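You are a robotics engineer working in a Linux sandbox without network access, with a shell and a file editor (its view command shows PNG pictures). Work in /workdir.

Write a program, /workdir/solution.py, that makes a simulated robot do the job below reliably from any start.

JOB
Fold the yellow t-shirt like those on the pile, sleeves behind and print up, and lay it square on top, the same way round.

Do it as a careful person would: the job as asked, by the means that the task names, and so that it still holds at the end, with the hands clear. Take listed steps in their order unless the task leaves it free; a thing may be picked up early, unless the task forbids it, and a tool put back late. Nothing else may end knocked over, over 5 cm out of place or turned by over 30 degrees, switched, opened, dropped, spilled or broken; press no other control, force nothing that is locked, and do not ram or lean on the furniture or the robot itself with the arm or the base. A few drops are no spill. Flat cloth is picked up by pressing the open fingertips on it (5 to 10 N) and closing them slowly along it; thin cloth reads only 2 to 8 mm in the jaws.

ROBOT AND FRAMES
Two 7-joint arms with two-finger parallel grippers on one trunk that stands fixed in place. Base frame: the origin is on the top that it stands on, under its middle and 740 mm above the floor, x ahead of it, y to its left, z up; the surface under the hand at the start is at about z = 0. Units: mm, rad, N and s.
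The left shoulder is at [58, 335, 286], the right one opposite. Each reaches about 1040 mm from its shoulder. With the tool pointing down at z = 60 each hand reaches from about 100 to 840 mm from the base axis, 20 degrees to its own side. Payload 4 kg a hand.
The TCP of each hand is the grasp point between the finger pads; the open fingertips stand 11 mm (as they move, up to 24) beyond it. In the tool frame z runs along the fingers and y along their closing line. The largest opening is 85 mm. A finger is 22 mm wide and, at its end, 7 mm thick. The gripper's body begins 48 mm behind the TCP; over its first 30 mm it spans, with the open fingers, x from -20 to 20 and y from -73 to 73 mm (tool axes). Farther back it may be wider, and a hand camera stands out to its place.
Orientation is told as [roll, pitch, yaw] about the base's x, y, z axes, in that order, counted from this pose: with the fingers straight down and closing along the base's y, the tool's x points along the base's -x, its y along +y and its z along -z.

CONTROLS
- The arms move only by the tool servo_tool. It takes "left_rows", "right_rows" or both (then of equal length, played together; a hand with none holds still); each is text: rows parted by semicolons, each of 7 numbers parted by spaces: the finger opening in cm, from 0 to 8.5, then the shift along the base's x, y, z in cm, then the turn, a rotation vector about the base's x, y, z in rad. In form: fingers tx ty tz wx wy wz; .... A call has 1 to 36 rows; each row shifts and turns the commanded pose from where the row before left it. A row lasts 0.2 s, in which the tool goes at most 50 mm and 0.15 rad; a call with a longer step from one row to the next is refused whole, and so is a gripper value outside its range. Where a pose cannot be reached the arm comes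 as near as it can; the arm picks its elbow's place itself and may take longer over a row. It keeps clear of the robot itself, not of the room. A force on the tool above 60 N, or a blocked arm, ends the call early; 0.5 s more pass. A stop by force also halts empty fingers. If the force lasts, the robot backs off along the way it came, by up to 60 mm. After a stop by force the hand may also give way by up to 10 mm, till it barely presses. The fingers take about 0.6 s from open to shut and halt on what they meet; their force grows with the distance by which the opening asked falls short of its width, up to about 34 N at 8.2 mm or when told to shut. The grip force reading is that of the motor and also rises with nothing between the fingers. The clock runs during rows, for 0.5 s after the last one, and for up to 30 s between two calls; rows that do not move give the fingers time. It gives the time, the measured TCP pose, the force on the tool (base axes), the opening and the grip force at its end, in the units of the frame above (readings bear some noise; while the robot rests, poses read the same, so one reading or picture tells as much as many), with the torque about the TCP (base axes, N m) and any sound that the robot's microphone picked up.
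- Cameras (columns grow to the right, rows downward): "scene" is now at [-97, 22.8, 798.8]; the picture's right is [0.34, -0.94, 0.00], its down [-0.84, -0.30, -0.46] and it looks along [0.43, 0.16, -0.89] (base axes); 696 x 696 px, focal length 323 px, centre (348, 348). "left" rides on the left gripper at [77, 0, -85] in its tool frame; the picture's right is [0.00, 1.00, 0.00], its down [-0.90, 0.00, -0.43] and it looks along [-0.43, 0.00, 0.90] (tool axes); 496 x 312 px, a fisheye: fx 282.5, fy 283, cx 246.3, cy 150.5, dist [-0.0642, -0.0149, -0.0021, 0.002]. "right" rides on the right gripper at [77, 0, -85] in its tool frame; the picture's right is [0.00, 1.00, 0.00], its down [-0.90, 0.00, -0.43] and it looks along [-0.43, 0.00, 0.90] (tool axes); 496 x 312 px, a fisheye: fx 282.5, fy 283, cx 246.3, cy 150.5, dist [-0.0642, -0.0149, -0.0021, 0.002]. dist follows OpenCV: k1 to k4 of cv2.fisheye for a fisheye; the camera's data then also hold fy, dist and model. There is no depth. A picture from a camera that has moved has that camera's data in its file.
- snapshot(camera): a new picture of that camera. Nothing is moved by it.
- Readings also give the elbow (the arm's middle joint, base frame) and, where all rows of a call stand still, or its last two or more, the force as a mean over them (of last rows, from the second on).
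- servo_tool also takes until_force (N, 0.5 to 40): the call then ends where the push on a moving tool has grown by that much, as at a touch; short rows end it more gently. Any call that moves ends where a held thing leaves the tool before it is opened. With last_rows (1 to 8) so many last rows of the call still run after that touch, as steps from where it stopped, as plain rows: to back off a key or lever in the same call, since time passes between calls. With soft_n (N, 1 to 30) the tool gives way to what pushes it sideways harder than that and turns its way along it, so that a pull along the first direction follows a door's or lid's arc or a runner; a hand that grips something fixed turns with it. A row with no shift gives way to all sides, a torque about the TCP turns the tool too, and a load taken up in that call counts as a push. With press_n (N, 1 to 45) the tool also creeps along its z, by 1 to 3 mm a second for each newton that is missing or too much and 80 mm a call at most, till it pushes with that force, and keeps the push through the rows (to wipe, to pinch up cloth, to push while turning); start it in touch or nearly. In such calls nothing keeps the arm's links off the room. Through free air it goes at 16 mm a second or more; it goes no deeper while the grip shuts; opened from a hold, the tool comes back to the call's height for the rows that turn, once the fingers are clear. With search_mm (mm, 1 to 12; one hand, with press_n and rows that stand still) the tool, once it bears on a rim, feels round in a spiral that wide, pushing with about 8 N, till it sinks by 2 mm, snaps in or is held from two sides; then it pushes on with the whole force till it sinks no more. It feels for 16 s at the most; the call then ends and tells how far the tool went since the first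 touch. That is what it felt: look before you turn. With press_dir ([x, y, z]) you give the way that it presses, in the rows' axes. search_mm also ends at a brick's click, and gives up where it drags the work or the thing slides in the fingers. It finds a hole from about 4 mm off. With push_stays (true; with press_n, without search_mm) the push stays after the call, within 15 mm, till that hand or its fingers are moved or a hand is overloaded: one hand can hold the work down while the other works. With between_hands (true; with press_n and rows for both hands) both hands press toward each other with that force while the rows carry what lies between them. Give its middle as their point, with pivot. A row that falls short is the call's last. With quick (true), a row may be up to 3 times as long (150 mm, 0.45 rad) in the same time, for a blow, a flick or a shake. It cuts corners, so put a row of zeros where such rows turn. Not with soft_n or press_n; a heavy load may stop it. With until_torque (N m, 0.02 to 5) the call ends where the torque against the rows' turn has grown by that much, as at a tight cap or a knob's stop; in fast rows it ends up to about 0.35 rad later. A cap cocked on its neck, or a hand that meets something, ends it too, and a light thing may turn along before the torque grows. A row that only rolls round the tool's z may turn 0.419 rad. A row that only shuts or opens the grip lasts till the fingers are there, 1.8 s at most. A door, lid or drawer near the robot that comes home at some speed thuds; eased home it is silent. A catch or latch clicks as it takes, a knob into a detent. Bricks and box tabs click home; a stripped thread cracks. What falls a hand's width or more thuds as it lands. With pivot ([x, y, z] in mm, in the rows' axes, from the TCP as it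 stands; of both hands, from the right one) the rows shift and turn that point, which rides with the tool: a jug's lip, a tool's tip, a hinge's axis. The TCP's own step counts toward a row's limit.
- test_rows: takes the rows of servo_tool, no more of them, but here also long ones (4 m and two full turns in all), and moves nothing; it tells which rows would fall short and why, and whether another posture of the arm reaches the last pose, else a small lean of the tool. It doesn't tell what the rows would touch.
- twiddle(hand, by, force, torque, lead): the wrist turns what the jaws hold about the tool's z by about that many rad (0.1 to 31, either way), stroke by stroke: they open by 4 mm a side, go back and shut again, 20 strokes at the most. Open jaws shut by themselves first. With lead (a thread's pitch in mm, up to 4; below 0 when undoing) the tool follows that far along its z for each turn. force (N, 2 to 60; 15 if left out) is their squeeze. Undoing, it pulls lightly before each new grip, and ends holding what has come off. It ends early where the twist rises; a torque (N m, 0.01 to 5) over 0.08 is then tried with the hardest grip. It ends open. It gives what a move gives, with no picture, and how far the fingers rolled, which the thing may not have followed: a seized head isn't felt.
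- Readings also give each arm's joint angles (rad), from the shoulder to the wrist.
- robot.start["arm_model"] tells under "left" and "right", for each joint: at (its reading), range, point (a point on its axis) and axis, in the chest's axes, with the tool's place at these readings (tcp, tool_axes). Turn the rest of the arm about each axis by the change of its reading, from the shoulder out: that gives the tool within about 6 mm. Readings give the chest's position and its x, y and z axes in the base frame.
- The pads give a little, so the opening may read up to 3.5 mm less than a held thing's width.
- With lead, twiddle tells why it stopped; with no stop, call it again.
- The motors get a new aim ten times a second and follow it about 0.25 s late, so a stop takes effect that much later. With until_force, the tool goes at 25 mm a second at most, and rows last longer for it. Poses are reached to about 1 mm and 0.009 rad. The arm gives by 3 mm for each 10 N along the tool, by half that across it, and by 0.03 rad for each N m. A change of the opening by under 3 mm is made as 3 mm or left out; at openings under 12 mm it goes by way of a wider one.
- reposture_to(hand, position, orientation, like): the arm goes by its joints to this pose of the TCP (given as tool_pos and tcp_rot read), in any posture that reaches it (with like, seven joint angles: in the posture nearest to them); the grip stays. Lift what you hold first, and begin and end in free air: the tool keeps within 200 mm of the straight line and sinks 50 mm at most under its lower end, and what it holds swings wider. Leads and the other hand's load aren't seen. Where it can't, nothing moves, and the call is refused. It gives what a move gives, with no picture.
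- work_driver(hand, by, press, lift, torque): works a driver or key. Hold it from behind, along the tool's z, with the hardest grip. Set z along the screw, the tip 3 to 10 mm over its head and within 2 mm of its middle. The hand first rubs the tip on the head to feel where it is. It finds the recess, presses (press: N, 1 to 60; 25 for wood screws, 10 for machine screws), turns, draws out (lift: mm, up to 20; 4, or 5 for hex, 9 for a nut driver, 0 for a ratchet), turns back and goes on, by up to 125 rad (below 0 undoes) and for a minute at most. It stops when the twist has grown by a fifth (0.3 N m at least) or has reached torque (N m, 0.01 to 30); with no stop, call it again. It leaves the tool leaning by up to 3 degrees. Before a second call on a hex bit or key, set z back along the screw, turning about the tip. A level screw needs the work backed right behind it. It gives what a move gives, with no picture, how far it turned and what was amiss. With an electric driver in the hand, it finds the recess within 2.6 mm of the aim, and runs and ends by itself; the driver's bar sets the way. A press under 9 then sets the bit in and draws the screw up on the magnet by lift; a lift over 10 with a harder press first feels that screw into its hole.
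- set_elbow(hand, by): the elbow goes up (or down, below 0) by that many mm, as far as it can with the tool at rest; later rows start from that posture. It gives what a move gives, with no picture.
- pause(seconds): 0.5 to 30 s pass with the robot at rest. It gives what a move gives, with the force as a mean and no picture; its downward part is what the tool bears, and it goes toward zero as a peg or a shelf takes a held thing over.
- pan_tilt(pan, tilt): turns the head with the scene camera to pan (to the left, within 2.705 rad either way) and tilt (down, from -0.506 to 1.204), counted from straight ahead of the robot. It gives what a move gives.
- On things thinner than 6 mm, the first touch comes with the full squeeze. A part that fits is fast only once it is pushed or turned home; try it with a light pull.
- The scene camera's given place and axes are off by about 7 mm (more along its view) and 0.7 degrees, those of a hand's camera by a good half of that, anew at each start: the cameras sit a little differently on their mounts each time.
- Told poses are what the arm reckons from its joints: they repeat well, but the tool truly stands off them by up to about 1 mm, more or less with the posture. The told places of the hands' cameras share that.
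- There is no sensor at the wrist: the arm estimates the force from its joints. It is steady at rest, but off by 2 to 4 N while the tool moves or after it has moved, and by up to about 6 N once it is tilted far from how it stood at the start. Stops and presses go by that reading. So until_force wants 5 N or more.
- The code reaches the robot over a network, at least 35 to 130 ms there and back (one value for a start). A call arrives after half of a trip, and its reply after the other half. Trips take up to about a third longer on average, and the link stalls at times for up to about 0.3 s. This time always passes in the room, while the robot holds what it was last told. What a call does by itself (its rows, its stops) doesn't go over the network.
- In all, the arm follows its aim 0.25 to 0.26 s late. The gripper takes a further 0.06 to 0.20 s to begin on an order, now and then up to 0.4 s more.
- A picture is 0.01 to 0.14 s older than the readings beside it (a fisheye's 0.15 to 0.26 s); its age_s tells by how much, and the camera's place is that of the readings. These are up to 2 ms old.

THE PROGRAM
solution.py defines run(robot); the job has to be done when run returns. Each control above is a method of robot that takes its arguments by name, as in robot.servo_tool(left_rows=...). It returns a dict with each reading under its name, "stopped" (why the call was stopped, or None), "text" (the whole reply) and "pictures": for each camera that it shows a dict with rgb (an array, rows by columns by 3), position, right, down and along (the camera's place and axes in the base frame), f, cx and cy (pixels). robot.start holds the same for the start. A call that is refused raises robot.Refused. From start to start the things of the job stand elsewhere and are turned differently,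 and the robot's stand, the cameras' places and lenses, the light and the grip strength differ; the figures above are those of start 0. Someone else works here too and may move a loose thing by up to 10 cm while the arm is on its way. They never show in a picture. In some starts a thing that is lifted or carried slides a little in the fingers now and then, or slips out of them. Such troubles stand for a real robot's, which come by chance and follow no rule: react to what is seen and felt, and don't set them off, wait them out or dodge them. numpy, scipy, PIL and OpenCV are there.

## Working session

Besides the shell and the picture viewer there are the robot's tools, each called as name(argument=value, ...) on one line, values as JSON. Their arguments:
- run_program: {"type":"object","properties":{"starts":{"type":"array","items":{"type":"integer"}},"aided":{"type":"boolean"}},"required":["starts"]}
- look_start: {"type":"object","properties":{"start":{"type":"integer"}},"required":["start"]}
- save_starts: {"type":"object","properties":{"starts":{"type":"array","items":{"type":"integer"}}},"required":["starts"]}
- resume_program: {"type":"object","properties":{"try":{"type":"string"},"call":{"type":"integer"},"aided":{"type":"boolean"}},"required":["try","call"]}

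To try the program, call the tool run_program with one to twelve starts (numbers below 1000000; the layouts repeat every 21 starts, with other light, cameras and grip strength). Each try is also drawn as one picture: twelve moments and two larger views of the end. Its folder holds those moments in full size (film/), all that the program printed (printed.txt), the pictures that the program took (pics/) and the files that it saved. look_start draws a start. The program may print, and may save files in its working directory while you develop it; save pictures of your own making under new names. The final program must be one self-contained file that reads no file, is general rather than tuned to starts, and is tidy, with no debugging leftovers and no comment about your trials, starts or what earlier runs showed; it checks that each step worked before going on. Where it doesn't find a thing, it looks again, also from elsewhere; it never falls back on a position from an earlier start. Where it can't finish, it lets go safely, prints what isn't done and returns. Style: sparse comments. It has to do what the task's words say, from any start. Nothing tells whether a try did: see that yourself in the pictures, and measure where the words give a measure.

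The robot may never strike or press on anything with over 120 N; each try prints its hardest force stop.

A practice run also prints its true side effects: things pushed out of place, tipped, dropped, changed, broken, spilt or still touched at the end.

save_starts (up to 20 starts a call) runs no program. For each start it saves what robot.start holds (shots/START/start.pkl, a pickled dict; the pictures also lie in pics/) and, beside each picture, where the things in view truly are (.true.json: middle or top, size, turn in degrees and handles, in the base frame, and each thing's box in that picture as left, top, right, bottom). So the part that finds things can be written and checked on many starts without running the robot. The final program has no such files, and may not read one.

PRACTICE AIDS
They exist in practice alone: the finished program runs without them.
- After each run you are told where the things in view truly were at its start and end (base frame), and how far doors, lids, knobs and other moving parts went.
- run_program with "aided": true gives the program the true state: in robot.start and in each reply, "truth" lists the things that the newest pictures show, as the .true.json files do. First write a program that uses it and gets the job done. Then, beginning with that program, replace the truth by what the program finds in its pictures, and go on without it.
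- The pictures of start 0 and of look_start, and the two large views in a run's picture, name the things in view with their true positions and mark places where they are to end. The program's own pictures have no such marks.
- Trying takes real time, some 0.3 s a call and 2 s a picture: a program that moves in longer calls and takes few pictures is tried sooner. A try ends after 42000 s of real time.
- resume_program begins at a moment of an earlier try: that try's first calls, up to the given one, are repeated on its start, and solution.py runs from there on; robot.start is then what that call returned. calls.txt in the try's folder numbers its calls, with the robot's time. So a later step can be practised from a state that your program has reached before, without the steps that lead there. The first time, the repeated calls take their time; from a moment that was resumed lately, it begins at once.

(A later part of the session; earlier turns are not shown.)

```bash
cd /workdir && cat src/e_job.py
```

```text
# ---------------------------------------------------------------- the job

ROUNDS, TIME_ALLOWED = 70, 2700.0


class Job:
    def __init__(self, robot):
        self.arms = Arms(robot)
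        self.scenes = [self.arms.picture("scene", robot.start)]
        self.scene_shift = np.zeros(3)
        self.room = Room(self.scenes)
        self.arms.settle_in(self.room)
        self.layout = self.spot_cost = self.planned_for = None
        self.random = np.random.default_rng(0)
        self.round = self.hem_tries = self.take_off_tries = 0
        self.fair_cost = np.inf
        self.let_go_at = []

    # ------------------------------------------------------------ looking

    def scene(self):
        picture = self.arms.picture("scene")
        return dict(picture, position=picture["position"] + self.scene_shift)

    def viewpoints(self, points, lacking, need, height, taken):
        """Hand poses that show the most of these points, best first."""
        options = []
        aim = points.mean(0)
        for hand in HANDS:
            x, y, turn, lean = grid(np.arange(-280, 281, 70), np.arange(-280, 281, 70),
                                    np.arange(-1.2, 1.3, 0.6), np.arange(-0.25, 1, 0.25)).T
            tips = aim + np.c_[x, y]
            out = azimuth(hand, tips)
            poses = np.c_[lifted(tips, height - 115), out + turn, way(out) * lean[:, None], np.full(len(x), 85)]
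            balls = arm_balls(hand, poses)
            waiting = arm_balls(OTHER[hand], self.arms.home[OTHER[hand]])
            cost = self.room.pose_cost(hand, poses, balls) + clash_cost(balls, waiting, BALL_RADII + 25)
            poses, cost = poses[cost < 3], cost[cost < 3]
            axes, mount = np.stack(tool_axes(poses), 1)[:, None], self.arms.mount[hand]
            camera = dict(mount, **{name: mount[name] @ axes for name in ("right", "down", "along")},
                          position=poses[:, None, :3] + mount["position"] @ axes)
            spots = lifted(points, 10)
            shown = sharpness(camera, spots) * in_sight(camera, *project(camera, spots))
            gain = ((shown > need * 1.1) + 0.4 * np.minimum(shown / need, 1.6)) @ lacking / lacking.sum()
            score = gain - 0.04 * cost - 0.05 * np.abs(poses[:, 3] - azimuth(hand, poses))
            for earlier_hand, earlier in taken:
                score -= 0.25 / len(taken) * (np.minimum(np.abs(poses[:, 3] - earlier[3]), 1)
                                              if earlier_hand == hand else 1.2)
                score -= (earlier_hand == hand) * (norm(poses[:, :2] - earlier[:2]) < 50)
            options += [(score[i], hand, poses[i]) for i in np.argsort(-score)[:3]]
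        return [option[1:] for option in sorted(options, key=lambda option: -option[0])]

    def survey(self, wanted, z, height, most=5):
        """A top view in which the hands' cameras show the places that wanted(view) asks for."""
        view = TopView(self.room.low, self.room.high, z, 1.25)
        view.behind_pile = np.zeros(view.quality.shape, bool)

        def add(camera, weight):
            fresh = view.add(camera, weight)
            if self.room.pile is not None:
                foot, eye = self.room.pile_outline(9), camera["position"]
                top = eye[:2] + (foot - eye[:2]) * (eye[2] - z) / (eye[2] - self.room.pile_top)
                view.behind_pile[fresh] = view.hull([*foot, *top])[fresh]

        self.arms.go_home()
        add(self.scene(), 0.2)
        need, taken = 170 / height, []
        while len(taken) < most:
            points = wanted(view)
            points = points[::1 + len(points) // 250]
            quality = view.read(view.quality, points)
            lacking = (quality < need * 0.9) + 3 * (quality < 0.01)
            if lacking.mean() < 0.04:
                break
            for hand, goal in self.viewpoints(points[lacking > 0], lacking[lacking > 0], need, height, taken):
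                if taken and taken[-1][0] != hand:
                    self.arms.go_home()
                if not self.arms.move({hand: goal}, 20):
                    break
            else:
                break
            taken.append((hand, goal))
            add(self.arms.picture(hand), 1)
        self.arms.go_home()
        return view

    def table_points(self, view):
        points = view.xy[::32, ::32].reshape(-1, 2)
        return points[self.room.beyond_edge(points).max(-1) < 0]

    def shirt_mask(self, view):
        cloth = view.garments() & ~view.behind_pile
        cloth = cv2.morphologyEx(cloth.astype(np.uint8), cv2.MORPH_OPEN, disc(4 / view.step))
        parts = pieces(cloth & (self.room.beyond_edge(view.xy).max(-1) < 60), 5000 / view.step ** 2)
        return ndimage.binary_fill_holes(parts[0]) if parts else None

    def see_shirt(self, height, z=4.0):
        def wanted(view):
            mask = self.shirt_mask(view)
            if mask is None:
                return self.table_points(view)
            points = view.xy[::14, ::14][(view.grown(mask, 20) & ~view.behind_pile)[::14, ::14]]
            posts = np.array([MAST[0, :2], *(shoulder[:2] for shoulder in SHOULDER.values())])
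            return points[norm(points[:, None] - posts).min(1) > 72]

        view = self.survey(wanted, z, height, 4)
        mask = self.shirt_mask(view)
        if mask is None:
            raise Setback("the shirt is not in sight")
        return Cloth(view, mask)

    def see_pile(self):
        """Finds the pile, or finds it anew in case it was moved."""
        known = self.room.pile

        def packs(view):
            return [pack for pack in find_packs(view) if pack[0] > 0.3
                    and (known is None or norm(pack[1].origin - known.origin) < 160)]

        def wanted(view):
            frame = next((pack[1] for pack in packs(view)), known)
            if frame is None:
                yellow = view.grown(view.yellow(), 40)[::16, ::16]
                return np.vstack([view.xy[::16, ::16][yellow], self.table_points(view)[::3]])
            return frame.world(grid(np.arange(-105, 106, 30), np.arange(-90, 161, 25)))

        view = self.survey(wanted, 2 * PACK_HEIGHT, 370, 3 if known else 6)
        found = packs(view)
        if found:
            self.room.note_pile(found[0][1], 2 * PACK_HEIGHT)
        return view if found else None

    def watch_pile(self):
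        """Looks closely at the pile unless the scene camera shows it where it was."""
        place = self.room.pile.origin
        view = TopView(place - 260, place + 260, self.room.pile_top, 2)
        view.add(self.scene())
        if not any(norm(frame.origin - place) < 14 for _, frame, _ in find_packs(view)):
            self.see_pile()

    def take_bearings(self):
        """Finds the pile, and charts the room again with the scene camera set right by the hands' cameras."""
        close = self.see_pile() or self.see_pile()
        if close is None:
            raise Stuck("no pile of folded shirts is in sight")
        self.scenes.append(self.scene())
        far = TopView(self.room.low, self.room.high, close.z, close.step)
        for picture in self.scenes:
            far.add(picture)
        weight = ((close.quality > 0.2) & (far.quality > 0))[::2, ::2].astype(np.float32)
        near_yellow, far_yellow = (view.yellow()[::2, ::2].astype(np.float32) * 2 - 1 for view in (close, far))
        fits = cv2.matchTemplate(far_yellow * (far.quality > 0)[::2, ::2], (near_yellow * weight)[16:-16, 16:-16], cv2.TM_CCORR)
        self.scene_shift[:2] = (16 - np.array(cv2.minMaxLoc(fits)[3])) * 2 * close.step
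        room = Room([dict(picture, position=picture["position"] + self.scene_shift) for picture in self.scenes])
        room.note_pile(self.room.pile, self.room.pile_top)
        self.room = room
        self.arms.settle_in(room)

    # ------------------------------------------------------------ spreading

    def act(self, groups, good=12.0, pace=1.0):
        """Carries out the best errand of the first group that has one within reach."""
        self.arms.go_home()
        for errands in groups:
            plan = choose_plan(self.arms, errands, good)
            if plan:
                self.let_go_at = [route[-5][:2] for _, route in plan.errand.values()]
                return carry_out(self.arms, plan.paths, pace)
        raise Setback("the hands cannot get at the shirt")

    def lay_options(self, grips, length, future, sides=None):
        """Ways to lift the cloth by these grips and draw it out, as (cost, grips by hand, sides, spot)."""
        options = []
        half = norm(grips[0].at - grips[-1].at) / 2
        for hands in itertools.permutations(HANDS, len(grips)):
            held = dict(zip(hands, grips))
            pick = (self.layout.pair_cost(held["left"].at, held["right"].at) if len(grips) == 2
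                    else self.layout.hand_cost(hands[0], grips[0].at))
            for signs in [sides] if sides else [(1, -1), (-1, 1)][:len(grips)]:
                placed = dict(zip(hands, signs))
                cost = pick + future + self.layout.lay_cost(placed, half, length)
                options += [(cost[i], held, placed, self.layout.spots[i]) for i in self.layout.best_spots(cost, 3)]
        return sorted(options, key=lambda option: option[0])[:6]

    @staticmethod
    def hauls(centre, options, length):
        for cost, held, sides, spot in options:
            if cost < 150:
                bar = np.mean([grip.at for grip in held.values()], 0)
                yield cost, haul_errand(held, sides, (bar + centre) / 2, spot, length)

    def both_ways(self, a, b):
        """Cost for places that are to be pinched next, with either hand at either of them."""
        ways = self.layout.either_way([a], [b])
        return self.layout.pinch_cost(a, b) + ways.min(0) + 0.6 * np.minimum(ways.max(0), 15)

    def tosses(self, cloth):
        """Groups of errands that open the shirt up by two of its corners, or else by one."""
        layout, f, rim = self.layout, self.layout.spots, cloth.rim
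        grips = {i: Grip(rim[i], cloth.out[i], 26) for i in cloth.corners}
        merit = {i: cloth.slimness(i, 120) - 0.002 * layout.pinch_cost(grip.at)
                 + self.random.normal() * 0.02 * max(self.round - 3, 0) for i, grip in grips.items()}
        old = {i: any(norm(rim[i] - place) < 70 for place in self.let_go_at) for i in grips}
        tip = {i: merit[i] + cloth.slimness(i, 60) for i in grips}
        pairs = [(norm(rim[a] - rim[b]) / 125 + tip[a] + tip[b] - 4 * (old[a] and old[b]), a, b)
                 for a, b in itertools.combinations(grips, 2) if norm(rim[a] - rim[b]) > 310]
        for _, a, b in sorted(pairs, reverse=True)[:3]:
            half = norm(rim[a] - rim[b]) / 2
            future = (layout.cloth_cost(f, [(half, -25), (165, 320), (-165, 320), (-half, -25)])
                      + self.both_ways(f(-140, 285), f(140, 285)))
            yield self.hauls(cloth.centre, self.lay_options([grips[a], grips[b]], 340, future), 340)
        for i in sorted(grips, key=lambda i: 0.5 * old[i] - merit[i] - norm(rim[i] - cloth.centre) / 600)[:5]:
            yield self.hauls(cloth.centre, self.lay_options([grips[i]], 450, self.trailing_cost()), 450)
        if self.room.pile_gap(rim).min() < 30:
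            yield from self.take_offs(self.room.pile)

    def trailing_cost(self):
        """Of a shirt that one hand has drawn out at each spot."""
        layout, f = self.layout, self.layout.spots
        return (layout.cloth_cost(f, [(35, -30), (115, 260), (70, 450), (-70, 450), (-115, 260), (-35, -30)])
                + layout.pinch_cost(f(0, -10), f(0, 430))
                + sum(layout.either_way([f(0, 0)], [f(u, 410)]).min(0) for u in (-50, 50)))

    def take_offs(self, place):
        """Groups of errands that take a shirt lying in this frame from the pile back to the table."""
        spots = [(55, 80), (-55, 80), (0, 40), (55, -20), (-55, -20)]
        for u, v in np.roll(spots, -self.take_off_tries, 0):
            grip = Grip(place(u, v), place.v, 0, self.room.pile_top, 0.3)
            yield self.hauls(self.room.pile(0, 36), self.lay_options([grip], 450, self.trailing_cost()), 450)

    def hem_lays(self, cloth, hem, width):
        """Groups of errands that lay the shirt flat and face down for folding, or else let the hands change sides."""
        layout, f = self.layout, self.layout.spots
        grips = [Grip(hem(u, cloth.reach(hem, u=u, side=-1)), -hem.v, 26, strictness=4)
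                 for u in np.array([1, -1]) * (width / 2 - HEM_HOLD)]
        half = norm(grips[0].at - grips[1].at) / 2
        again = self.both_ways(f(-half, 0), f(half, 0))
        future = self.spot_cost - self.spot_cost.min() + 0.3 * again
        options = self.lay_options(grips, HEM_HANG, future, (-1, 1) if cloth.face_up else (1, -1))
        self.hem_tries += 1
        if options[0][0] < 1.3 * (future + layout.hem_lay_cost()).min() + 12 * self.hem_tries:
            yield self.hauls(cloth.centre, options, HEM_HANG)
        future = layout.cloth_cost(f, OUTLINE - (0, 20)) + 2 * again
        yield self.hauls(cloth.centre, self.lay_options(grips, HEM_HANG, future), HEM_HANG)

    def spread(self, cloth):
        """The shirt's frame if it is ready for folding; else takes a step toward that."""
        hem = cloth.hem()
        frame = hem and cloth.flat_frame(hem[0])
        if frame and not cloth.face_up:
            if self.rehearse(cloth, frame, self.fair_cost) < self.fair_cost:
                self.hem_tries = 0
                return frame
            self.spot_cost = self.spot_cost + 12 * self.layout.near(Frame(frame(0, 20), frame.angle), 50)
            self.fair_cost += 8
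        if hem and (frame or self.hem_tries < 3):
            return self.act(itertools.chain(self.hem_lays(cloth, *hem), self.tosses(cloth)))
        self.hem_tries = 0
        return self.act(self.tosses(cloth))

    # ------------------------------------------------------------ folding

    def folds(self, moves, z):
        """Errands that take each (grip, end) over with one hand."""
        errands = []
        for hands in itertools.permutations(HANDS):
            errand = {hand: (grip, fold_route(grip, end, z)) for hand, (grip, end) in zip(hands, moves)}
            errands.append((self.layout.pair_cost(errand["left"][0].at, errand["right"][0].at), errand))
        return sorted(errands, key=lambda errand: errand[0])

    def side_folds(self, cloth, frame, side):
        moves = []
        for v, line in ((cloth.reach(frame, u=side * 135, side=-1) + 20, HEM_LINE), (305, SLEEVE_LINE)):
            grip = Grip(frame(cloth.reach(frame, v=v, side=side), v), frame.u * side, strictness=4)
            moves.append((grip, frame(2 * side * line - frame.local(grip.at)[0], v)))
        return self.folds(moves, 10)

    def half_folds(self, cloth, frame):
        across = [cloth.reach(frame, v=45, side=side) - side * 15 for side in (-1, 1)]
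        hem = np.array([cloth.reach(frame, u=u - np.sign(u) * 8, side=-1) for u in across])
        return self.folds([(Grip(frame(u, v), -frame.v, strictness=8, tilt=0.2), frame(u, HEM_GOAL + hem.mean() - v))
                           for u, v in zip(across, hem)], 16)

    def stackings(self, packet, frame):
        """Errands that take the packet by the middle of its fold, turn it over and draw it onto the pile."""
        pile, top = self.room.pile, self.room.pile_top
        middle = np.median(packet.sides(frame, (265, 285, 305)), 1).mean()
        fold = packet.reach(frame, u=middle, side=-1)
        grip, length = Grip(frame(middle, fold), -frame.v, strictness=25, tilt=0.2), LENGTH - fold - 2
        target = Frame(pile(0, PACK_HOLD + (fold - HALF_FOLD) / 2), pile.angle)
        turn, errands = wrap(pile.angle - frame.angle - np.pi), []
        for hand, angle in itertools.product(HANDS, (turn, turn - np.sign(turn) * 2 * np.pi)):
            cost = self.layout.hand_cost(hand, grip.at) + self.layout.hand_cost(hand, target.origin) + abs(angle)
            if abs(angle) < 4.3:
                errands.append((cost, haul_errand({hand: grip}, {}, frame(middle, 390), target, length,
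                                                  (top, top), 5, 26, 8, angle)))
        return sorted(errands, key=lambda errand: errand[0])

    def rehearse(self, cloth, frame, limit):
        """The cost of all that is to follow with the shirt lying here; endless if it is over the limit."""
        def strip(low):
            corners = [(-HEM_LINE - 3, low), (HEM_LINE + 3, low), (SLEEVE_LINE + 3, 420), (-SLEEVE_LINE - 3, 420)]
            return Cloth(cloth.view, cloth.view.polygon(frame.world(corners)))

        cost = self.layout.place_cost(frame)
        for errands in (self.half_folds(strip(0), frame), self.stackings(strip(HALF_FOLD), frame),
                        self.side_folds(cloth, frame, -1), self.side_folds(cloth, frame, 1)):
            plan = choose_plan(self.arms, errands, 7, min(limit - cost, 150))
            if plan is None:
                return np.inf
            cost += plan.cost
        return cost

    def choose_spots(self):
        """Rehearses the folding at the likeliest spots, and notes what it costs at each."""
        self.arms.go_home()
        self.planned_for, self.layout = self.room.pile, Layout(self.room)
        layout, view = self.layout, TopView(self.room.low, self.room.high, 0, 1.25)
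        frames, laying = Frame(layout.spots(0, -20), layout.spots.angle), layout.hem_lay_cost()
        rough = laying + layout.place_cost(frames) + layout.folding_cost(frames)
        self.spot_cost = np.full(len(rough), np.inf)
        for tried, i in enumerate(layout.best_spots(rough, 30, 90)):
            if tried < 12 or self.spot_cost.min() == np.inf:
                shirt = Cloth(view, view.polygon(frames[i].world(OUTLINE)))
                self.spot_cost[i] = self.rehearse(shirt, frames[i], self.spot_cost.min() + 15)
        self.fair_cost = 1.2 * self.spot_cost.min() + 18
        if self.fair_cost == np.inf:
            raise Stuck("there is no room to fold it within reach of the pile")

    @staticmethod
    def check_crease(cloth, frame, side):
        heights = np.arange(40, 390, 40)
        misses = side * cloth.sides(frame, heights)[int(side > 0)] - np.interp(heights, (20, 305), (HEM_LINE, SLEEVE_LINE))
        if np.sort(np.abs(misses))[-2] > 17:
            raise Setback("a side did not fold straight")

    def fold(self, cloth, frame):
        """Folds the sides and then the lower half onto the back; returns the packet and its frame."""
        self.act([self.side_folds(cloth, frame, -1)])
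        cloth = self.see_shirt(450)
        frame, _ = cloth.fit(frame, outline_marks(SLEEVE_LINE, HALF_WIDTH))
        self.check_crease(cloth, frame, -1)
        self.act([self.side_folds(cloth, frame, 1)])
        cloth = self.see_shirt(450)
        frame = cloth.strip_frame(frame)
        self.check_crease(cloth, frame, 1)
        self.act([self.half_folds(cloth, frame)], 5)
        packet = self.see_shirt(400, 10)
        if np.abs(packet.ends(frame)[0] - HALF_FOLD).max() > 26:
            raise Setback("the lower half did not fold straight")
        return packet, frame

    # ------------------------------------------------------------ stacking

    def faults(self, before):
        """The frame of the shirt on the pile, and by what share of the allowance it misses being neat."""
        pile = self.room.pile
        around = pile.world(grid(np.arange(-120, 121, 30), np.arange(-100, 171, 30)))
        view = self.survey(lambda _: around, self.room.pile_top + 20, 380, 3)
        own = next((pack[1] for pack in find_packs(view) if norm(pack[1].origin - pile.origin) < 120), None)
        if own is None:
            return pile, np.inf
        rim = Cloth(view, view.footprint(own.origin)).rim
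        uv = own.local(rim[before.read(before.distance(before.footprint(pile.origin)), rim) > 6])
        sticking_out = (np.abs(uv - (0, 30)) - (PACK_HALF_WIDTH, 114)).max(initial=0)
        overhang, shift = self.room.pile_gap(rim).max(), np.abs(pile.local(own.origin) - (0, 6)).max()
        return own, max(sticking_out / 16, overhang / 22, shift / 28, abs(wrap(own.angle - pile.angle)) / 0.15)

    def pat(self):
        """Presses the shirt on the pile smooth with open fingertips."""
        arms, pile = self.arms, self.room.pile
        spots = pile.world([(-42, -30), (42, -30), (42, 30), (-42, 30), (-42, 90), (42, 90)])
        hand = min(HANDS, key=lambda hand: self.layout.hand_cost(hand, spots).sum())
        turns, leans = np.meshgrid(np.arange(-1.6, 1.7, 0.4), np.flatnonzero(norm(LEANS) < 0.45))
        for xy in spots:
            poses = np.array([pose(xy, self.room.pile_top + 20, azimuth(hand, xy) + turn, 45, lean)
                              for turn, lean in zip(turns.flat, LEANS[leans.flat])])
            balls = arm_balls(hand, poses)
            cost = self.room.pose_cost(hand, poses, balls) + clash_cost(balls, arms.balls(OTHER[hand]))
            cost += 3 * norm(poses[:, 4:6]) + 0.3 * np.abs(turns.flat)
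            low = poses[cost.argmin()]
            high = low + np.eye(7)[2] * 55
            if cost.min() < 8 and not arms.move({hand: high}, 20):
                if not arms.follow({hand: low[None]}, slack=20):
                    arms.play({hand: [[4.5, 0, 0, 0, 0, 0, 0]] * 5}, press_n=12, press_dir=[0, 0, -1])
                arms.follow({hand: high[None]})

    def stack(self, packet, frame):
        """Lays the packet on the pile; returns its frame there and how far it is from neat."""
        before = self.see_pile()
        if before is None:
            raise Setback("the pile is not in sight")
        self.act([self.stackings(packet, frame)], 5, 0.55)
        place, fault = self.faults(before)
        if fault > 1.3:
            return place, fault
        self.pat()
        return self.faults(before)

    def step(self):
        """Looks at the shirt and takes the job on from how it lies; returns whether it is done."""
        self.watch_pile()
        if self.planned_for is None or norm(self.planned_for.origin - self.room.pile.origin) > 35:
            self.choose_spots()
        try:
            cloth = self.see_shirt(420)
        except Setback:
            self.take_off_tries += 1
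            if self.take_off_tries > 8:
                raise Stuck("the shirt is not in sight") from None
            return self.act(self.take_offs(self.room.pile))
        self.take_off_tries = 0
        frame = self.spread(cloth)
        if frame is None:
            return False
        place, fault = self.stack(*self.fold(cloth, frame))
        if fault < 1:
            return True
        if self.time_left() < 600 or self.round > ROUNDS - 8:
            raise Stuck("it lies on the pile, but not neatly")
        return self.act(self.take_offs(place))

    def time_left(self):
        return TIME_ALLOWED - self.arms.reading["time"]

    def do(self):
        self.take_bearings()
        trouble = "the shirt would not lie flat"
        while self.round < ROUNDS and self.time_left() > 0:
            try:
                if self.step():
                    return
            except (Setback, ValueError, IndexError, cv2.error, self.arms.robot.Refused) as setback:
                trouble = str(setback)
                self.arms.let_go()
            self.round += 1
        raise Stuck(trouble)


def run(robot):
    job = None
    try:
        job = Job(robot)
        job.do()
    except (Stuck, robot.Refused) as reason:
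        if job is not None:
            job.arms.let_go()
        print(f"The shirt is not folded and on the pile: {reason}")
```

```bash
cd /workdir && cat src/b_room.py src/d_cloth.py
```

```text
# ---------------------------------------------------------------- the room

MAST = np.array([(0, 0, 20, 54), (0, 0, 90, 32), (0, 0, 150, 32), (0, 0, 210, 32), (5, 0, 270, 34),
                 (-50, 0, 330, 30), (-70, 0, 400, 30), (-85, 0, 470, 30)], float)
BASES = {hand: np.array([(*SHOULDER[hand][:2], z, 52) for z in (30, 95, 160, 225, 286)]) for hand in HANDS}


class Room:
    """The table, what stands round it and what lies on it."""

    def __init__(self, pictures):
        view = TopView((-700, -1150), (1100, 1150), 0, 4)
        for picture in pictures:
            view.add(picture)
        red, green = view.colours()
        greenish = (red < -0.12) & (green > 0.08) & (norm(view.xy - (250, 0)) < 400)
        if greenish.sum() < 2000:
            raise Stuck("the table is not in sight")
        unlike = np.hypot(red - np.median(red[greenish]), green - np.median(green[greenish]))
        felt = cv2.morphologyEx((unlike < 0.13).astype(np.uint8), cv2.MORPH_OPEN, disc(2))
        parts = [part for part in pieces(felt, 600) if np.median(unlike[part]) < 0.075]
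        centre, size, turn = cv2.minAreaRect(view.xy[np.any(parts, 0)])
        angle = np.radians(turn) + (size[0] < size[1]) * np.pi / 2
        self.normals = way(angle + np.arange(4) * np.pi / 2)
        self.edges = self.normals @ centre + np.tile([max(size), min(size)], 2) / 2
        corners = cv2.boxPoints((centre, size, turn))
        self.low, self.high = corners.min(0) - 80, corners.max(0) + 80

        # A long side counts as walled unless grey floor shows beyond it; a near wall takes on the felt's green.
        tint = [self.tint_beyond(view, green - red, side) for side in (1, 3)]
        self.open = np.array([False, tint[0] < tint[1] - 0.08, False, tint[1] < tint[0] - 0.08])
        self.walls = self.edges + np.where(self.open, 400, [100, 32, 100, 32])

        bare = ~view.grown(view.quality == 0, 16) & (self.beyond_edge(view.xy).max(-1) < -14)
        for garment in pieces(view.yellow(), 250):
            bare &= ~view.grown(view.hull(view.xy[garment]), 30)
        coloured = bare & (unlike > 0.3) & (np.hypot(red, green) > 0.3)
        self.clutter = [view.xy[part] for part in pieces(view.grown(coloured, 12), 150)]

        self.map = TopView(self.low - 200, self.high + 200, 0, 10)
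        self.pile = None
        self.chart()

    def beyond_edge(self, xy):
        return xy @ self.normals.T - self.edges

    def tint_beyond(self, view, greenness, side):
        band = Frame(self.normals[side] * self.edges[side], heading(self.normals[side]))
        places = band.world(grid(np.arange(-450, 450, 10), np.arange(50, 200, 10)))
        places = places[view.read(view.quality, places) > 0.01]
        return np.median(view.read(greenness, places)) if len(places) > 100 else np.nan

    def note_pile(self, pile, top):
        self.pile, self.pile_top = pile, top
        self.chart()

    def pile_outline(self, margin=0.0):
        side = PACK_HALF_WIDTH + margin
        return self.pile.world([(-side, PACK_FOLD - margin), (side, PACK_FOLD - margin),
                                (side, PACK_TOP + margin), (-side, PACK_TOP + margin)])

    def pile_gap(self, xy):
        """How far places lie outside the pile's edges."""
        middle = (0, (PACK_FOLD + PACK_TOP) / 2)
        return (np.abs(self.pile.local(xy) - middle) - (PACK_HALF_WIDTH, (PACK_TOP - PACK_FOLD) / 2)).max(-1)

    def chart(self):
        """Maps of how high things stand, and of what it costs to lay, pinch, carry and heap cloth at a place."""
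        xy = self.map.xy
        taken = norm(xy - MAST[0, :2]) < 58
        for hand in HANDS:
            taken |= norm(xy - SHOULDER[hand][:2]) < 50
        self.height = np.full(taken.shape, -50.0, np.float32)
        things = [(points, 25) for points in self.clutter]
        if self.pile is not None:
            things.append((self.pile_outline(3), self.pile_top))
        for points, top in things:
            taken |= self.map.hull(points)
            self.height[self.map.grown(self.map.hull(points), 25)] = top
        room, beyond = self.map.distance(taken), self.beyond_edge(xy)
        self.cloth_cost = (over(32 - room, 20) + over(70 - xy[..., 0], 90)
                           + over(beyond - np.where(self.open, 5, -15), np.where(self.open, 50, 18)).sum(-1))
        self.pinch_cost = over(70 - room, 22) + over(beyond + np.where(self.open, 15, 45), 20).sum(-1)
        self.fall_cost = over(beyond[..., self.walls - self.edges > 60] + 110, 45).sum(-1)
        self.heap_cost = self.fall_cost + over(170 - room, 35) + over(beyond.max(-1) + 150, 35) + over(200 - xy[..., 0], 40)

    def lookup(self, table, xy):
        where = np.clip(np.round(self.map.pixel(xy)).astype(int), 0, np.array(table.shape[1::-1]) - 1)
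        return table[where[..., 1], where[..., 0]]

    def intrusion(self, balls):
        """How far an arm reaches into the margin kept from the walls and the table top."""
        (x, y, z), radii = np.moveaxis(balls[..., :MOVING - 1, :], -1, 0), BALL_RADII[:MOVING - 1]
        walls = np.max([x * a + y * b - wall for (a, b), wall in zip(self.normals, self.walls)], 0)
        return np.maximum((walls + radii + 20 * (np.arange(MOVING - 1) == ELBOW)).max(-1), (radii + 25 - z)[..., 2:].max(-1))

    def widen_margin(self, balls):
        """Takes the wall nearest to a blocked arm to be nearer still."""
        depth = (balls[:MOVING, :2] @ self.normals.T - self.walls + BALL_RADII[:MOVING, None]).max(0)
        if depth.max() > -60:
            self.walls[depth.argmax()] += min(depth.max(), 0) - 15

    def pose_cost(self, hand, p, balls):
        fixed, gripper = np.vstack([MAST, BASES[OTHER[hand]]]), balls[..., :PALM, :]
        sunk = self.lookup(self.height, gripper[..., :2]) + BALL_RADII[:PALM] - gripper[..., 2]
        return (joint_cost(hand, p, balls) + over(self.intrusion(balls), 4) + over(sunk.max(-1) + 6, 3)
                + clash_cost(balls, fixed[:, :3], fixed[:, 3])
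                + clash_cost(balls, BASES[hand][:, :3], BASES[hand][:, 3], WRIST))


# ---------------------------------------------------------------- the pile

def pack_match(view, yellow, centre, angles):
    """How well the outline of a folded shirt round this print fits, for each angle."""
    half = along_line(PACK_OUTLINE, 6)
    out = -perp(unit(np.gradient(half, axis=0)))
    rim, out = (np.vstack([part, part * (-1, 1)]) for part in (half, out))
    frames = Frame(centre, angles[:, None])
    return np.mean([np.sign(-d) * view.read(yellow, frames.world(rim + d * out)).mean(1)
                    for d in (-12, -7, -4, -1.5, 1.5, 4, 7, 12)], 0) * 2


def find_packs(view):
    """Folded shirts with their print up, as (match, frame at the print, radius of the print)."""
    yellow, found = view.garments().astype(np.float32), []
    blue = cv2.morphologyEx(view.blue().astype(np.uint8), cv2.MORPH_CLOSE, disc(5 / view.step))
    for ring in pieces(blue, 1200 / view.step ** 2):
        hull = cv2.convexHull(view.xy[ring])
        moments = cv2.moments(hull)
        radius = np.sqrt(moments["m00"] / np.pi)
        if not 0.8 < radius / PRINT_RADIUS < 1.3:
            continue
        centre = np.array([moments["m10"], moments["m01"]]) / moments["m00"]
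        angles = np.radians(np.arange(0, 360, 0.5))
        match = ndimage.gaussian_filter1d(pack_match(view, yellow, centre, angles), 3, mode="wrap")
        found.append((match.max(), Frame(centre, angles[match.argmax()]), radius))
    return sorted(found, key=lambda pack: -pack[0])


# ---------------------------------------------------------------- the shirt

class Cloth:
    """The loose shirt as seen from above."""

    def __init__(self, view, mask):
        self.view, self.mask = view, mask
        self.gap = view.distance(mask)
        self.points = view.xy[mask][::5].astype(float)
        self.centre = self.points.mean(0)
        self.face_up = (view.blue() & mask).sum() * view.step ** 2 > 400
        contour = max(cv2.findContours(mask.astype(np.uint8), cv2.RETR_EXTERNAL, cv2.CHAIN_APPROX_NONE)[0], key=len)
        contour = contour[::1 if cv2.contourArea(contour, True) > 0 else -1, 0] * view.step + view.low
        contour = ndimage.gaussian_filter1d(contour, 2, axis=0, mode="wrap")
        self.rim = along_line(np.vstack([contour, contour[:1]]), 3)
        ahead, behind = np.roll(self.rim, -9, 0) - self.rim, self.rim - np.roll(self.rim, 9, 0)
        self.bend = wrap(heading(ahead) - heading(behind))
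        self.out = -perp(unit(unit(ahead) + unit(behind)))
        peaks = self.bend == ndimage.maximum_filter1d(self.bend, 17, mode="wrap")
        self.corners = np.flatnonzero(peaks & (self.bend > 0.5))

    def stretch(self, first, last):
        """The outline from one index to another, anticlockwise."""
        return self.rim[(first + np.arange((last - first) % len(self.rim) + 1)) % len(self.rim)]

    def slimness(self, corner, radius):
        """Near 1 for a narrow tip that sticks out, near 0 on a straight edge."""
        inside = (norm(self.points - self.rim[corner]) < radius).sum() * 5 * self.view.step ** 2
        return 1 - 2 * inside / (np.pi * radius ** 2)

    def reach(self, frame, u=None, v=None, side=1, width=8.0):
        """How far the cloth goes to one side along the line with this u, or with this v."""
        uv = frame.local(self.points)
        across, along = (uv[:, 0] - u, uv[:, 1]) if v is None else (uv[:, 1] - v, uv[:, 0])
        along = side * along[np.abs(across) < width]
        if len(along) < 10:
            raise Setback("the shirt is not where it should be")
        return side * np.partition(along, -3)[-3]

    def fit(self, frame, marks):
        """The frame moved so that these (u, v) lie on the outline, and how far off each of them is."""
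        middle = marks.mean(0)

        def moved(x):
            turned = Frame((0, 0), frame.angle + x[2] / 200)
            return Frame(frame(*middle) + x[:2] - turned(*middle), turned.angle)

        def misses(x):
            return self.view.read(self.gap, moved(x).world(marks)).astype(float)

        x = optimize.least_squares(misses, np.zeros(3), lambda at: optimize.approx_fprime(at, misses, 0.7),
                                   loss="soft_l1", f_scale=5).x
        return moved(x), misses(x)

    def hem(self):
        """The frame at the middle of the hem and the hem's width, if both its corners show."""
        found = []
        for first, last in itertools.permutations(self.corners, 2):
            a, b = self.rim[first], self.rim[last]
            width, inward = norm(b - a), perp(unit(b - a))
            if not 265 < width < 342 or np.abs(dot(self.stretch(first, last) - a, inward)).max() > 23:
                continue
            sides = [self.rim[(corner + step * 35) % len(self.rim)] - self.rim[corner]
                     for corner, step in ((first, -1), (last, 1))]
            squares = dot(np.array(sides), inward) / 105
            if squares.min() > 0.66 and squares.mean() > 0.81:
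                found.append((squares.min() - abs(width - 305) / 200, Frame((a + b) / 2, heading(inward)), width))
        return max(found, key=lambda hem: hem[0])[1:] if found else None

    def flat_frame(self, hem):
        """The shirt's frame if it lies spread out, else None."""
        frame, misses = self.fit(hem, outline_marks(HALF_WIDTH, HALF_WIDTH))
        uv = frame.local(self.points)
        sleeves = [self.reach(frame, v=300, side=side, width=35) * side for side in (-1, 1)]
        lengths = np.array([self.reach(frame, u=u, side=-1) for u in (-120, 0, 120)])
        stray = np.abs(uv[uv[:, 1] < 200, 0]).max(initial=0) - HALF_WIDTH
        flat = np.abs(misses).max() < 14 and stray < 20 and min(sleeves) > 168 and np.abs(lengths + 5).max() < 18
        return frame if flat else None

    def strip_frame(self, frame):
        """The frame moved onto the middle line between two long creases."""
        heights = np.arange(40, 390, 40)
        for _ in range(2):
            slope, offset = np.polyfit(heights, self.sides(frame, heights).mean(0), 1)
            frame = Frame(frame(offset, 0), frame.angle + np.arctan(slope))
        return Frame(frame(0, np.median(self.ends(frame)[1]) - LENGTH + 3), frame.angle)

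    def sides(self, frame, heights):
        """The u of the outline at these v, for the lower side and for the upper one."""
        return np.array([[self.reach(frame, v=v, side=side) for v in heights] for side in (-1, 1)])

    def ends(self, frame, middle=0.0):
        """The v of the outline near the middle, for the lower end and for the upper one."""
        return np.array([[self.reach(frame, u=middle + u, side=side) for u in (-50, 0, 50)] for side in (-1, 1)])


def outline_marks(minus, plus):
    """Points of the sides, shoulders and collar that show while the shirt spans u from -minus to plus."""
    top = along_line(HALF_OUTLINE[5:], 10)
    marks = []
    for side, span in ((-1, minus), (1, plus)):
        half = [(u, v) for u, v in top if u < span - 18]
        if span == HALF_WIDTH:
            half += [(HALF_WIDTH + v / 52, v) for v in np.arange(45, 230, 15)]
        marks.append(np.array(half) * (side, 1))
    return np.vstack(marks)


# ---------------------------------------------------------------- choosing where to lay the shirt

HEM_LINE, SLEEVE_LINE, HALF_FOLD, HEM_GOAL, CORNER_U = 74.0, 90.0, 221.0, 402.0, 64.0
HEM_HOLD, HEM_HANG, PACK_HOLD = 16.0, 412.0, -48.0


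class Layout:
    """Quick estimates of how well the hands can work at places, for many places at once."""

    def __init__(self, room):
        self.room = room
        cells = room.map.xy[1::3, 1::3]
        near = room.beyond_edge(cells).max(-1) < 180
        leans = LEANS[(np.round(LEANS / 0.125) % 2 == 0).all(1)]
        self.tables, tops = {}, cv2.dilate(room.height, disc(3))
        for hand, z in itertools.product(HANDS, (10, 440)):
            poses = np.zeros((near.sum(), len(leans), 7), np.float32)
            poses[..., :2], poses[..., 4:6] = cells[near][:, None], leans
            poses[..., 2] = np.maximum(z, room.lookup(tops, cells[near]) + 10)[:, None]
            poses[..., 3] = azimuth(hand, poses)
            balls = arm_balls(hand, poses).astype(np.float32)
            balls[..., CAMERA, :] = balls[..., PALM, None, :]
            table = np.full(near.shape, 60.0)
            cost = room.pose_cost(hand, poses, balls) + (4 if z < 100 else 1) * norm(leans) ** 2
            table[near] = np.minimum(cost.min(1), 60)
            table = cv2.GaussianBlur(cv2.resize(table, room.map.quality.shape[::-1]), (0, 0), 1.3)
            self.tables[hand, z < 100] = table + 0.3 * ((norm(room.map.xy - SHOULDER[hand][:2]) - 450) / 150) ** 2
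        places = grid(*(np.arange(low, high, 20) for low, high in zip(room.low, room.high)))
        places = places[room.lookup(np.minimum(self.tables["left", True], self.tables["right", True]), places) < 8]
        places = places[room.beyond_edge(places).max(-1) < 0]
        angles = heading(room.normals[0]) + np.arange(24) * np.pi / 12
        self.spots = Frame(np.repeat(places, len(angles), 0), np.tile(angles, len(places)))

    def hand_cost(self, hand, xy, low=True):
        return self.room.lookup(self.tables[hand, low], xy)

    def pinch_cost(self, *places):
        return sum(self.room.lookup(self.room.pinch_cost, xy) for xy in places)

    def cloth_cost(self, frames, outline):
        outline = np.asarray(outline, float)
        rim = along_line(np.vstack([outline, outline[:1]]), 45)
        inner = (rim[::3] + outline.mean(0)) / 2
        return sum(self.room.lookup(self.room.cloth_cost, frames(u, v)) for u, v in np.vstack([rim, inner]))

    def pair_cost(self, left, right, low=True):
        a, b = SHOULDER["left"][:2], SHOULDER["right"][:2]
        gap = np.minimum(gap_to_segment(left, b, right), gap_to_segment(right, a, left))
        crossed = ((dot(perp(left - a), b - a) * dot(perp(left - a), right - a) < 0)
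                   & (dot(perp(right - b), a - b) * dot(perp(right - b), left - b) < 0))
        # Hands that are close together have to turn their cameras away from each other.
        wound = sum(np.minimum(over(np.abs(wrap(heading(own - other) - azimuth(hand, own))) - 2.3, 0.25), 5)
                    for hand, own, other in (("left", left, right), ("right", right, left)))
        return (self.hand_cost("left", left, low) + self.hand_cost("right", right, low)
                + over(135 - np.where(crossed, -30, gap), 28) + wound * (norm(left - right) < 170))

    def either_way(self, first, second):
        """Costs of two runs of places with the left hand on the first, and with it on the second."""
        return np.array([sum(map(self.pair_cost, a, b)) for a, b in ((first, second), (second, first))])

    def place_cost(self, f):
        """Of a shirt lying in this frame, to be pinched there and turned to the pile's direction."""
        return (self.cloth_cost(f, OUTLINE) + 0.6 * wrap(f.angle - self.room.pile.angle - np.pi) ** 2
                + sum(self.pinch_cost(f(s * 145, 25), f(s * 195, 295), f(s * CORNER_U, -10)) for s in (-1, 1)))

    def folding_cost(self, f):
        """Of the hands' work on a shirt that lies face down in this frame."""
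        cost = self.either_way(*[[f(s * CORNER_U, 20), f(s * CORNER_U, HEM_GOAL)] for s in (-1, 1)]).min(0)
        for s in (-1, 1):
            cost = cost + self.either_way([f(s * 135, 25), f(s * 40, 25)], [f(s * 190, 295), f(-s * 10, 295)]).min(0)
        places = f(0, HALF_FOLD + 20), self.room.pile(0, PACK_HOLD), self.room.pile(0, PACK_TOP)
        return cost + np.minimum(*(sum(self.hand_cost(hand, xy) for xy in places) for hand in HANDS))

    def lay_cost(self, sides, half, length):
        """Of drawing the cloth out at each spot, with the hands on these sides of it."""
        f = self.spots
        cost = self.room.lookup(self.room.fall_cost, f(0, length + 45)) * (1.0 if len(sides) == 1 else 0.15)
        for v, low in ((-20, True), (length + 45, False)):
            places = {hand: f(side * half, v) for hand, side in sides.items()}
            cost = cost + (self.pair_cost(places["left"], places["right"], low) if len(sides) == 2
                           else sum(self.hand_cost(hand, xy, low) for hand, xy in places.items()))
        return cost

    def hem_lay_cost(self):
        return np.minimum(*(self.lay_cost(dict(zip(HANDS, signs)), HALF_WIDTH - HEM_HOLD, HEM_HANG)
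                            for signs in ((1, -1), (-1, 1))))

    def near(self, spot, distance):
        return (norm(self.spots.origin - spot.origin) < distance) & (np.abs(wrap(self.spots.angle - spot.angle)) < 0.3)

    def best_spots(self, cost, count, apart=50):
        """Indices of the cheapest spots that are unlike each other."""
        for _ in range(count):
            best = cost.argmin()
            yield best
            cost = np.where(self.near(self.spots[best], apart), np.inf, cost)
```

```bash
cd /workdir && diff /tmp/src_023/e_job.py src/e_job.py; diff /tmp/src_023/c_arms.py src/c_arms.py; cat /tmp/ed.py
```

```text
4a5,7
> ROUNDS, TIME_ALLOWED = 70, 2700.0
> 
> 
14c17
<         self.round = self.hem_tries = self.take_off_tries = self.short = 0
---
>         self.round = self.hem_tries = self.take_off_tries = 0
278c281
<         across = [cloth.reach(frame, v=45, side=side) - side * 12 for side in (-1, 1)]
---
>         across = [cloth.reach(frame, v=45, side=side) - side * 15 for side in (-1, 1)]
280c283
<         return self.folds([(Grip(frame(u, v), -frame.v, strictness=8), frame(u, HEM_GOAL + hem.mean() - v))
---
>         return self.folds([(Grip(frame(u, v), -frame.v, strictness=8, tilt=0.2), frame(u, HEM_GOAL + hem.mean() - v))
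284c287
<         """Errands that take the packet by its fold, turn it over and draw it onto the pile."""
---
>         """Errands that take the packet by the middle of its fold, turn it over and draw it onto the pile."""
286,310c289,299
<         low, high = np.median(packet.sides(frame, (265, 285, 305)), 1)
<         errands = []
<         for worse, inset, drag, stroke in ((0, 20, 5, 26), (3, 14, -14, 14), (3, 28, -14, 14)):
<             across = low + inset, high - inset
<             fold = [packet.reach(frame, u=u, side=-1) for u in across]
<             grips = [Grip(frame(u, v), -frame.v, strictness=10) for u, v in zip(across, fold)]
<             half, length = (high - low) / 2 - inset, LENGTH - np.mean(fold) - 2
<             target = Frame(pile(0, PACK_HOLD + self.short + (LENGTH - HALF_FOLD - length) / 2),
<                            pile.angle + np.clip((fold[1] - fold[0]) / (2 * half), -0.08, 0.08))
<             for hands in itertools.permutations(HANDS):
<                 held, sides = dict(zip(hands, grips)), dict(zip(hands, (1, -1)))
<                 cost = (self.layout.pair_cost(held["left"].at, held["right"].at)
<                         + self.layout.pair_cost(*(target(sides[hand] * half, 0) for hand in HANDS)))
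<                 errands.append((worse + cost, haul_errand(held, sides, frame((low + high) / 2, 390), target, length,
<                                                           (top * (self.short == 0), top), drag, stroke, 5)))
<         errands.sort(key=lambda errand: errand[0])
<         return [errand for errand in errands if errand[0] < errands[0][0] + 15]
< 
<     def drawings(self, start):
<         """Errands that draw a packet, laid short with its fold here, to its place by one hand."""
<         pile = self.room.pile
<         grip = Grip(start - pile.v * 26, -pile.v, z=self.room.pile_top, strictness=10)
<         route = draw_route(grip, pile(0, pile.local(grip.at)[1] - self.short))
<         return sorted(((self.layout.hand_cost(hand, grip.at), {hand: (grip, route)}) for hand in HANDS),
<                       key=lambda errand: errand[0])
---
>         middle = np.median(packet.sides(frame, (265, 285, 305)), 1).mean()
>         fold = packet.reach(frame, u=middle, side=-1)
>         grip, length = Grip(frame(middle, fold), -frame.v, strictness=25, tilt=0.2), LENGTH - fold - 2
>         target = Frame(pile(0, PACK_HOLD + (fold - HALF_FOLD) / 2), pile.angle)
>         turn, errands = wrap(pile.angle - frame.angle - np.pi), []
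>         for hand, angle in itertools.product(HANDS, (turn, turn - np.sign(turn) * 2 * np.pi)):
>             cost = self.layout.hand_cost(hand, grip.at) + self.layout.hand_cost(hand, target.origin) + abs(angle)
>             if abs(angle) < 4.3:
>                 errands.append((cost, haul_errand({hand: grip}, {}, frame(middle, 390), target, length,
>                                                   (top, top), 5, 26, 8, angle)))
>         return sorted(errands, key=lambda errand: errand[0])
333,343c322,330
<         for self.short in layout.shortfalls():
<             rough = laying + layout.place_cost(frames) + layout.folding_cost(frames, self.short)
<             self.spot_cost = np.full(len(rough), np.inf)
<             for tried, i in enumerate(layout.best_spots(rough, 12, 90)):
<                 if tried < 5 or self.spot_cost.min() < np.inf:
<                     shirt = Cloth(view, view.polygon(frames[i].world(OUTLINE)))
<                     self.spot_cost[i] = self.rehearse(shirt, frames[i], self.spot_cost.min() + 15)
<             self.fair_cost = 1.2 * self.spot_cost.min() + 18
<             if self.fair_cost < np.inf:
<                 return
<         raise Stuck("there is no room to fold it within reach of the pile")
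---
>         rough = laying + layout.place_cost(frames) + layout.folding_cost(frames)
>         self.spot_cost = np.full(len(rough), np.inf)
>         for tried, i in enumerate(layout.best_spots(rough, 30, 90)):
>             if tried < 12 or self.spot_cost.min() == np.inf:
>                 shirt = Cloth(view, view.polygon(frames[i].world(OUTLINE)))
>                 self.spot_cost[i] = self.rehearse(shirt, frames[i], self.spot_cost.min() + 15)
>         self.fair_cost = 1.2 * self.spot_cost.min() + 18
>         if self.fair_cost == np.inf:
>             raise Stuck("there is no room to fold it within reach of the pile")
383a371,389
>     def pat(self):
>         """Presses the shirt on the pile smooth with open fingertips."""
>         arms, pile = self.arms, self.room.pile
>         spots = pile.world([(-42, -30), (42, -30), (42, 30), (-42, 30), (-42, 90), (42, 90)])
>         hand = min(HANDS, key=lambda hand: self.layout.hand_cost(hand, spots).sum())
>         turns, leans = np.meshgrid(np.arange(-1.6, 1.7, 0.4), np.flatnonzero(norm(LEANS) < 0.45))
>         for xy in spots:
>             poses = np.array([pose(xy, self.room.pile_top + 20, azimuth(hand, xy) + turn, 45, lean)
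>                               for turn, lean in zip(turns.flat, LEANS[leans.flat])])
>             balls = arm_balls(hand, poses)
>             cost = self.room.pose_cost(hand, poses, balls) + clash_cost(balls, arms.balls(OTHER[hand]))
>             cost += 3 * norm(poses[:, 4:6]) + 0.3 * np.abs(turns.flat)
>             low = poses[cost.argmin()]
>             high = low + np.eye(7)[2] * 55
>             if cost.min() < 8 and not arms.move({hand: high}, 20):
>                 if not arms.follow({hand: low[None]}, slack=20):
>                     arms.play({hand: [[4.5, 0, 0, 0, 0, 0, 0]] * 5}, press_n=12, press_dir=[0, 0, -1])
>                 arms.follow({hand: high[None]})
> 
390,391c396,399
<         if self.short:
<             self.act([self.drawings(np.mean(self.let_go_at, 0))], 5, 0.4)
---
>         place, fault = self.faults(before)
>         if fault > 1.3:
>             return place, fault
>         self.pat()
413c421
<         if self.round > ROUNDS - 8:
---
>         if self.time_left() < 600 or self.round > ROUNDS - 8:
416a425,427
>     def time_left(self):
>         return TIME_ALLOWED - self.arms.reading["time"]
> 
420c431
<         for self.round in range(ROUNDS):
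---
>         while self.round < ROUNDS and self.time_left() > 0:
424c435
<             except Setback as setback:
---
>             except (Setback, ValueError, IndexError, cv2.error, self.arms.robot.Refused) as setback:
426a438
>             self.round += 1
428,430d439
< 
< 
< ROUNDS = 45
134a135,138
>     def touching(self):
>         pushed = any(norm(np.array(self.reading[hand + "_wrist_force"])) > 18 for hand in HANDS)
>         return "a hand touches something" if pushed else None
> 
405c409
<     trouble = arms.follow(part(APPROACH), quick=True) or arms.follow(part(DOWN), slack=14)
---
>     trouble = arms.follow(part(APPROACH), quick=True) or arms.touching() or arms.follow(part(DOWN), slack=14)
467,473d470
< 
< 
< def draw_route(grip, end):
<     """Draws a pinched edge along, just above what it lies on."""
<     route = [node(pose(xy, grip.z + rise, 0), CARRY, 5)
<              for xy, rise in ((grip.at + grip.out * 10, 22), (end - grip.out * 10, 22), (end, 10))]
<     return route + release(end, grip.z + 8, 0, grip.out, stroke=26)
def sub(path, old, new, count=1):
    s=open(path).read(); assert s.count(old)>=1, (path, old[:60]); open(path,'w').write(s.replace(old,new,count))
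def between(path, first, last, new):
    s=open(path).read(); a=s.index(first); b=s.index(last,a) if last else len(s); open(path,'w').write(s[:a]+new+s[b:])
A,B,C,D,E=['/workdir/src/'+n+'.py' for n in('a_geom','b_room','c_arms','d_cloth','e_job')]
```

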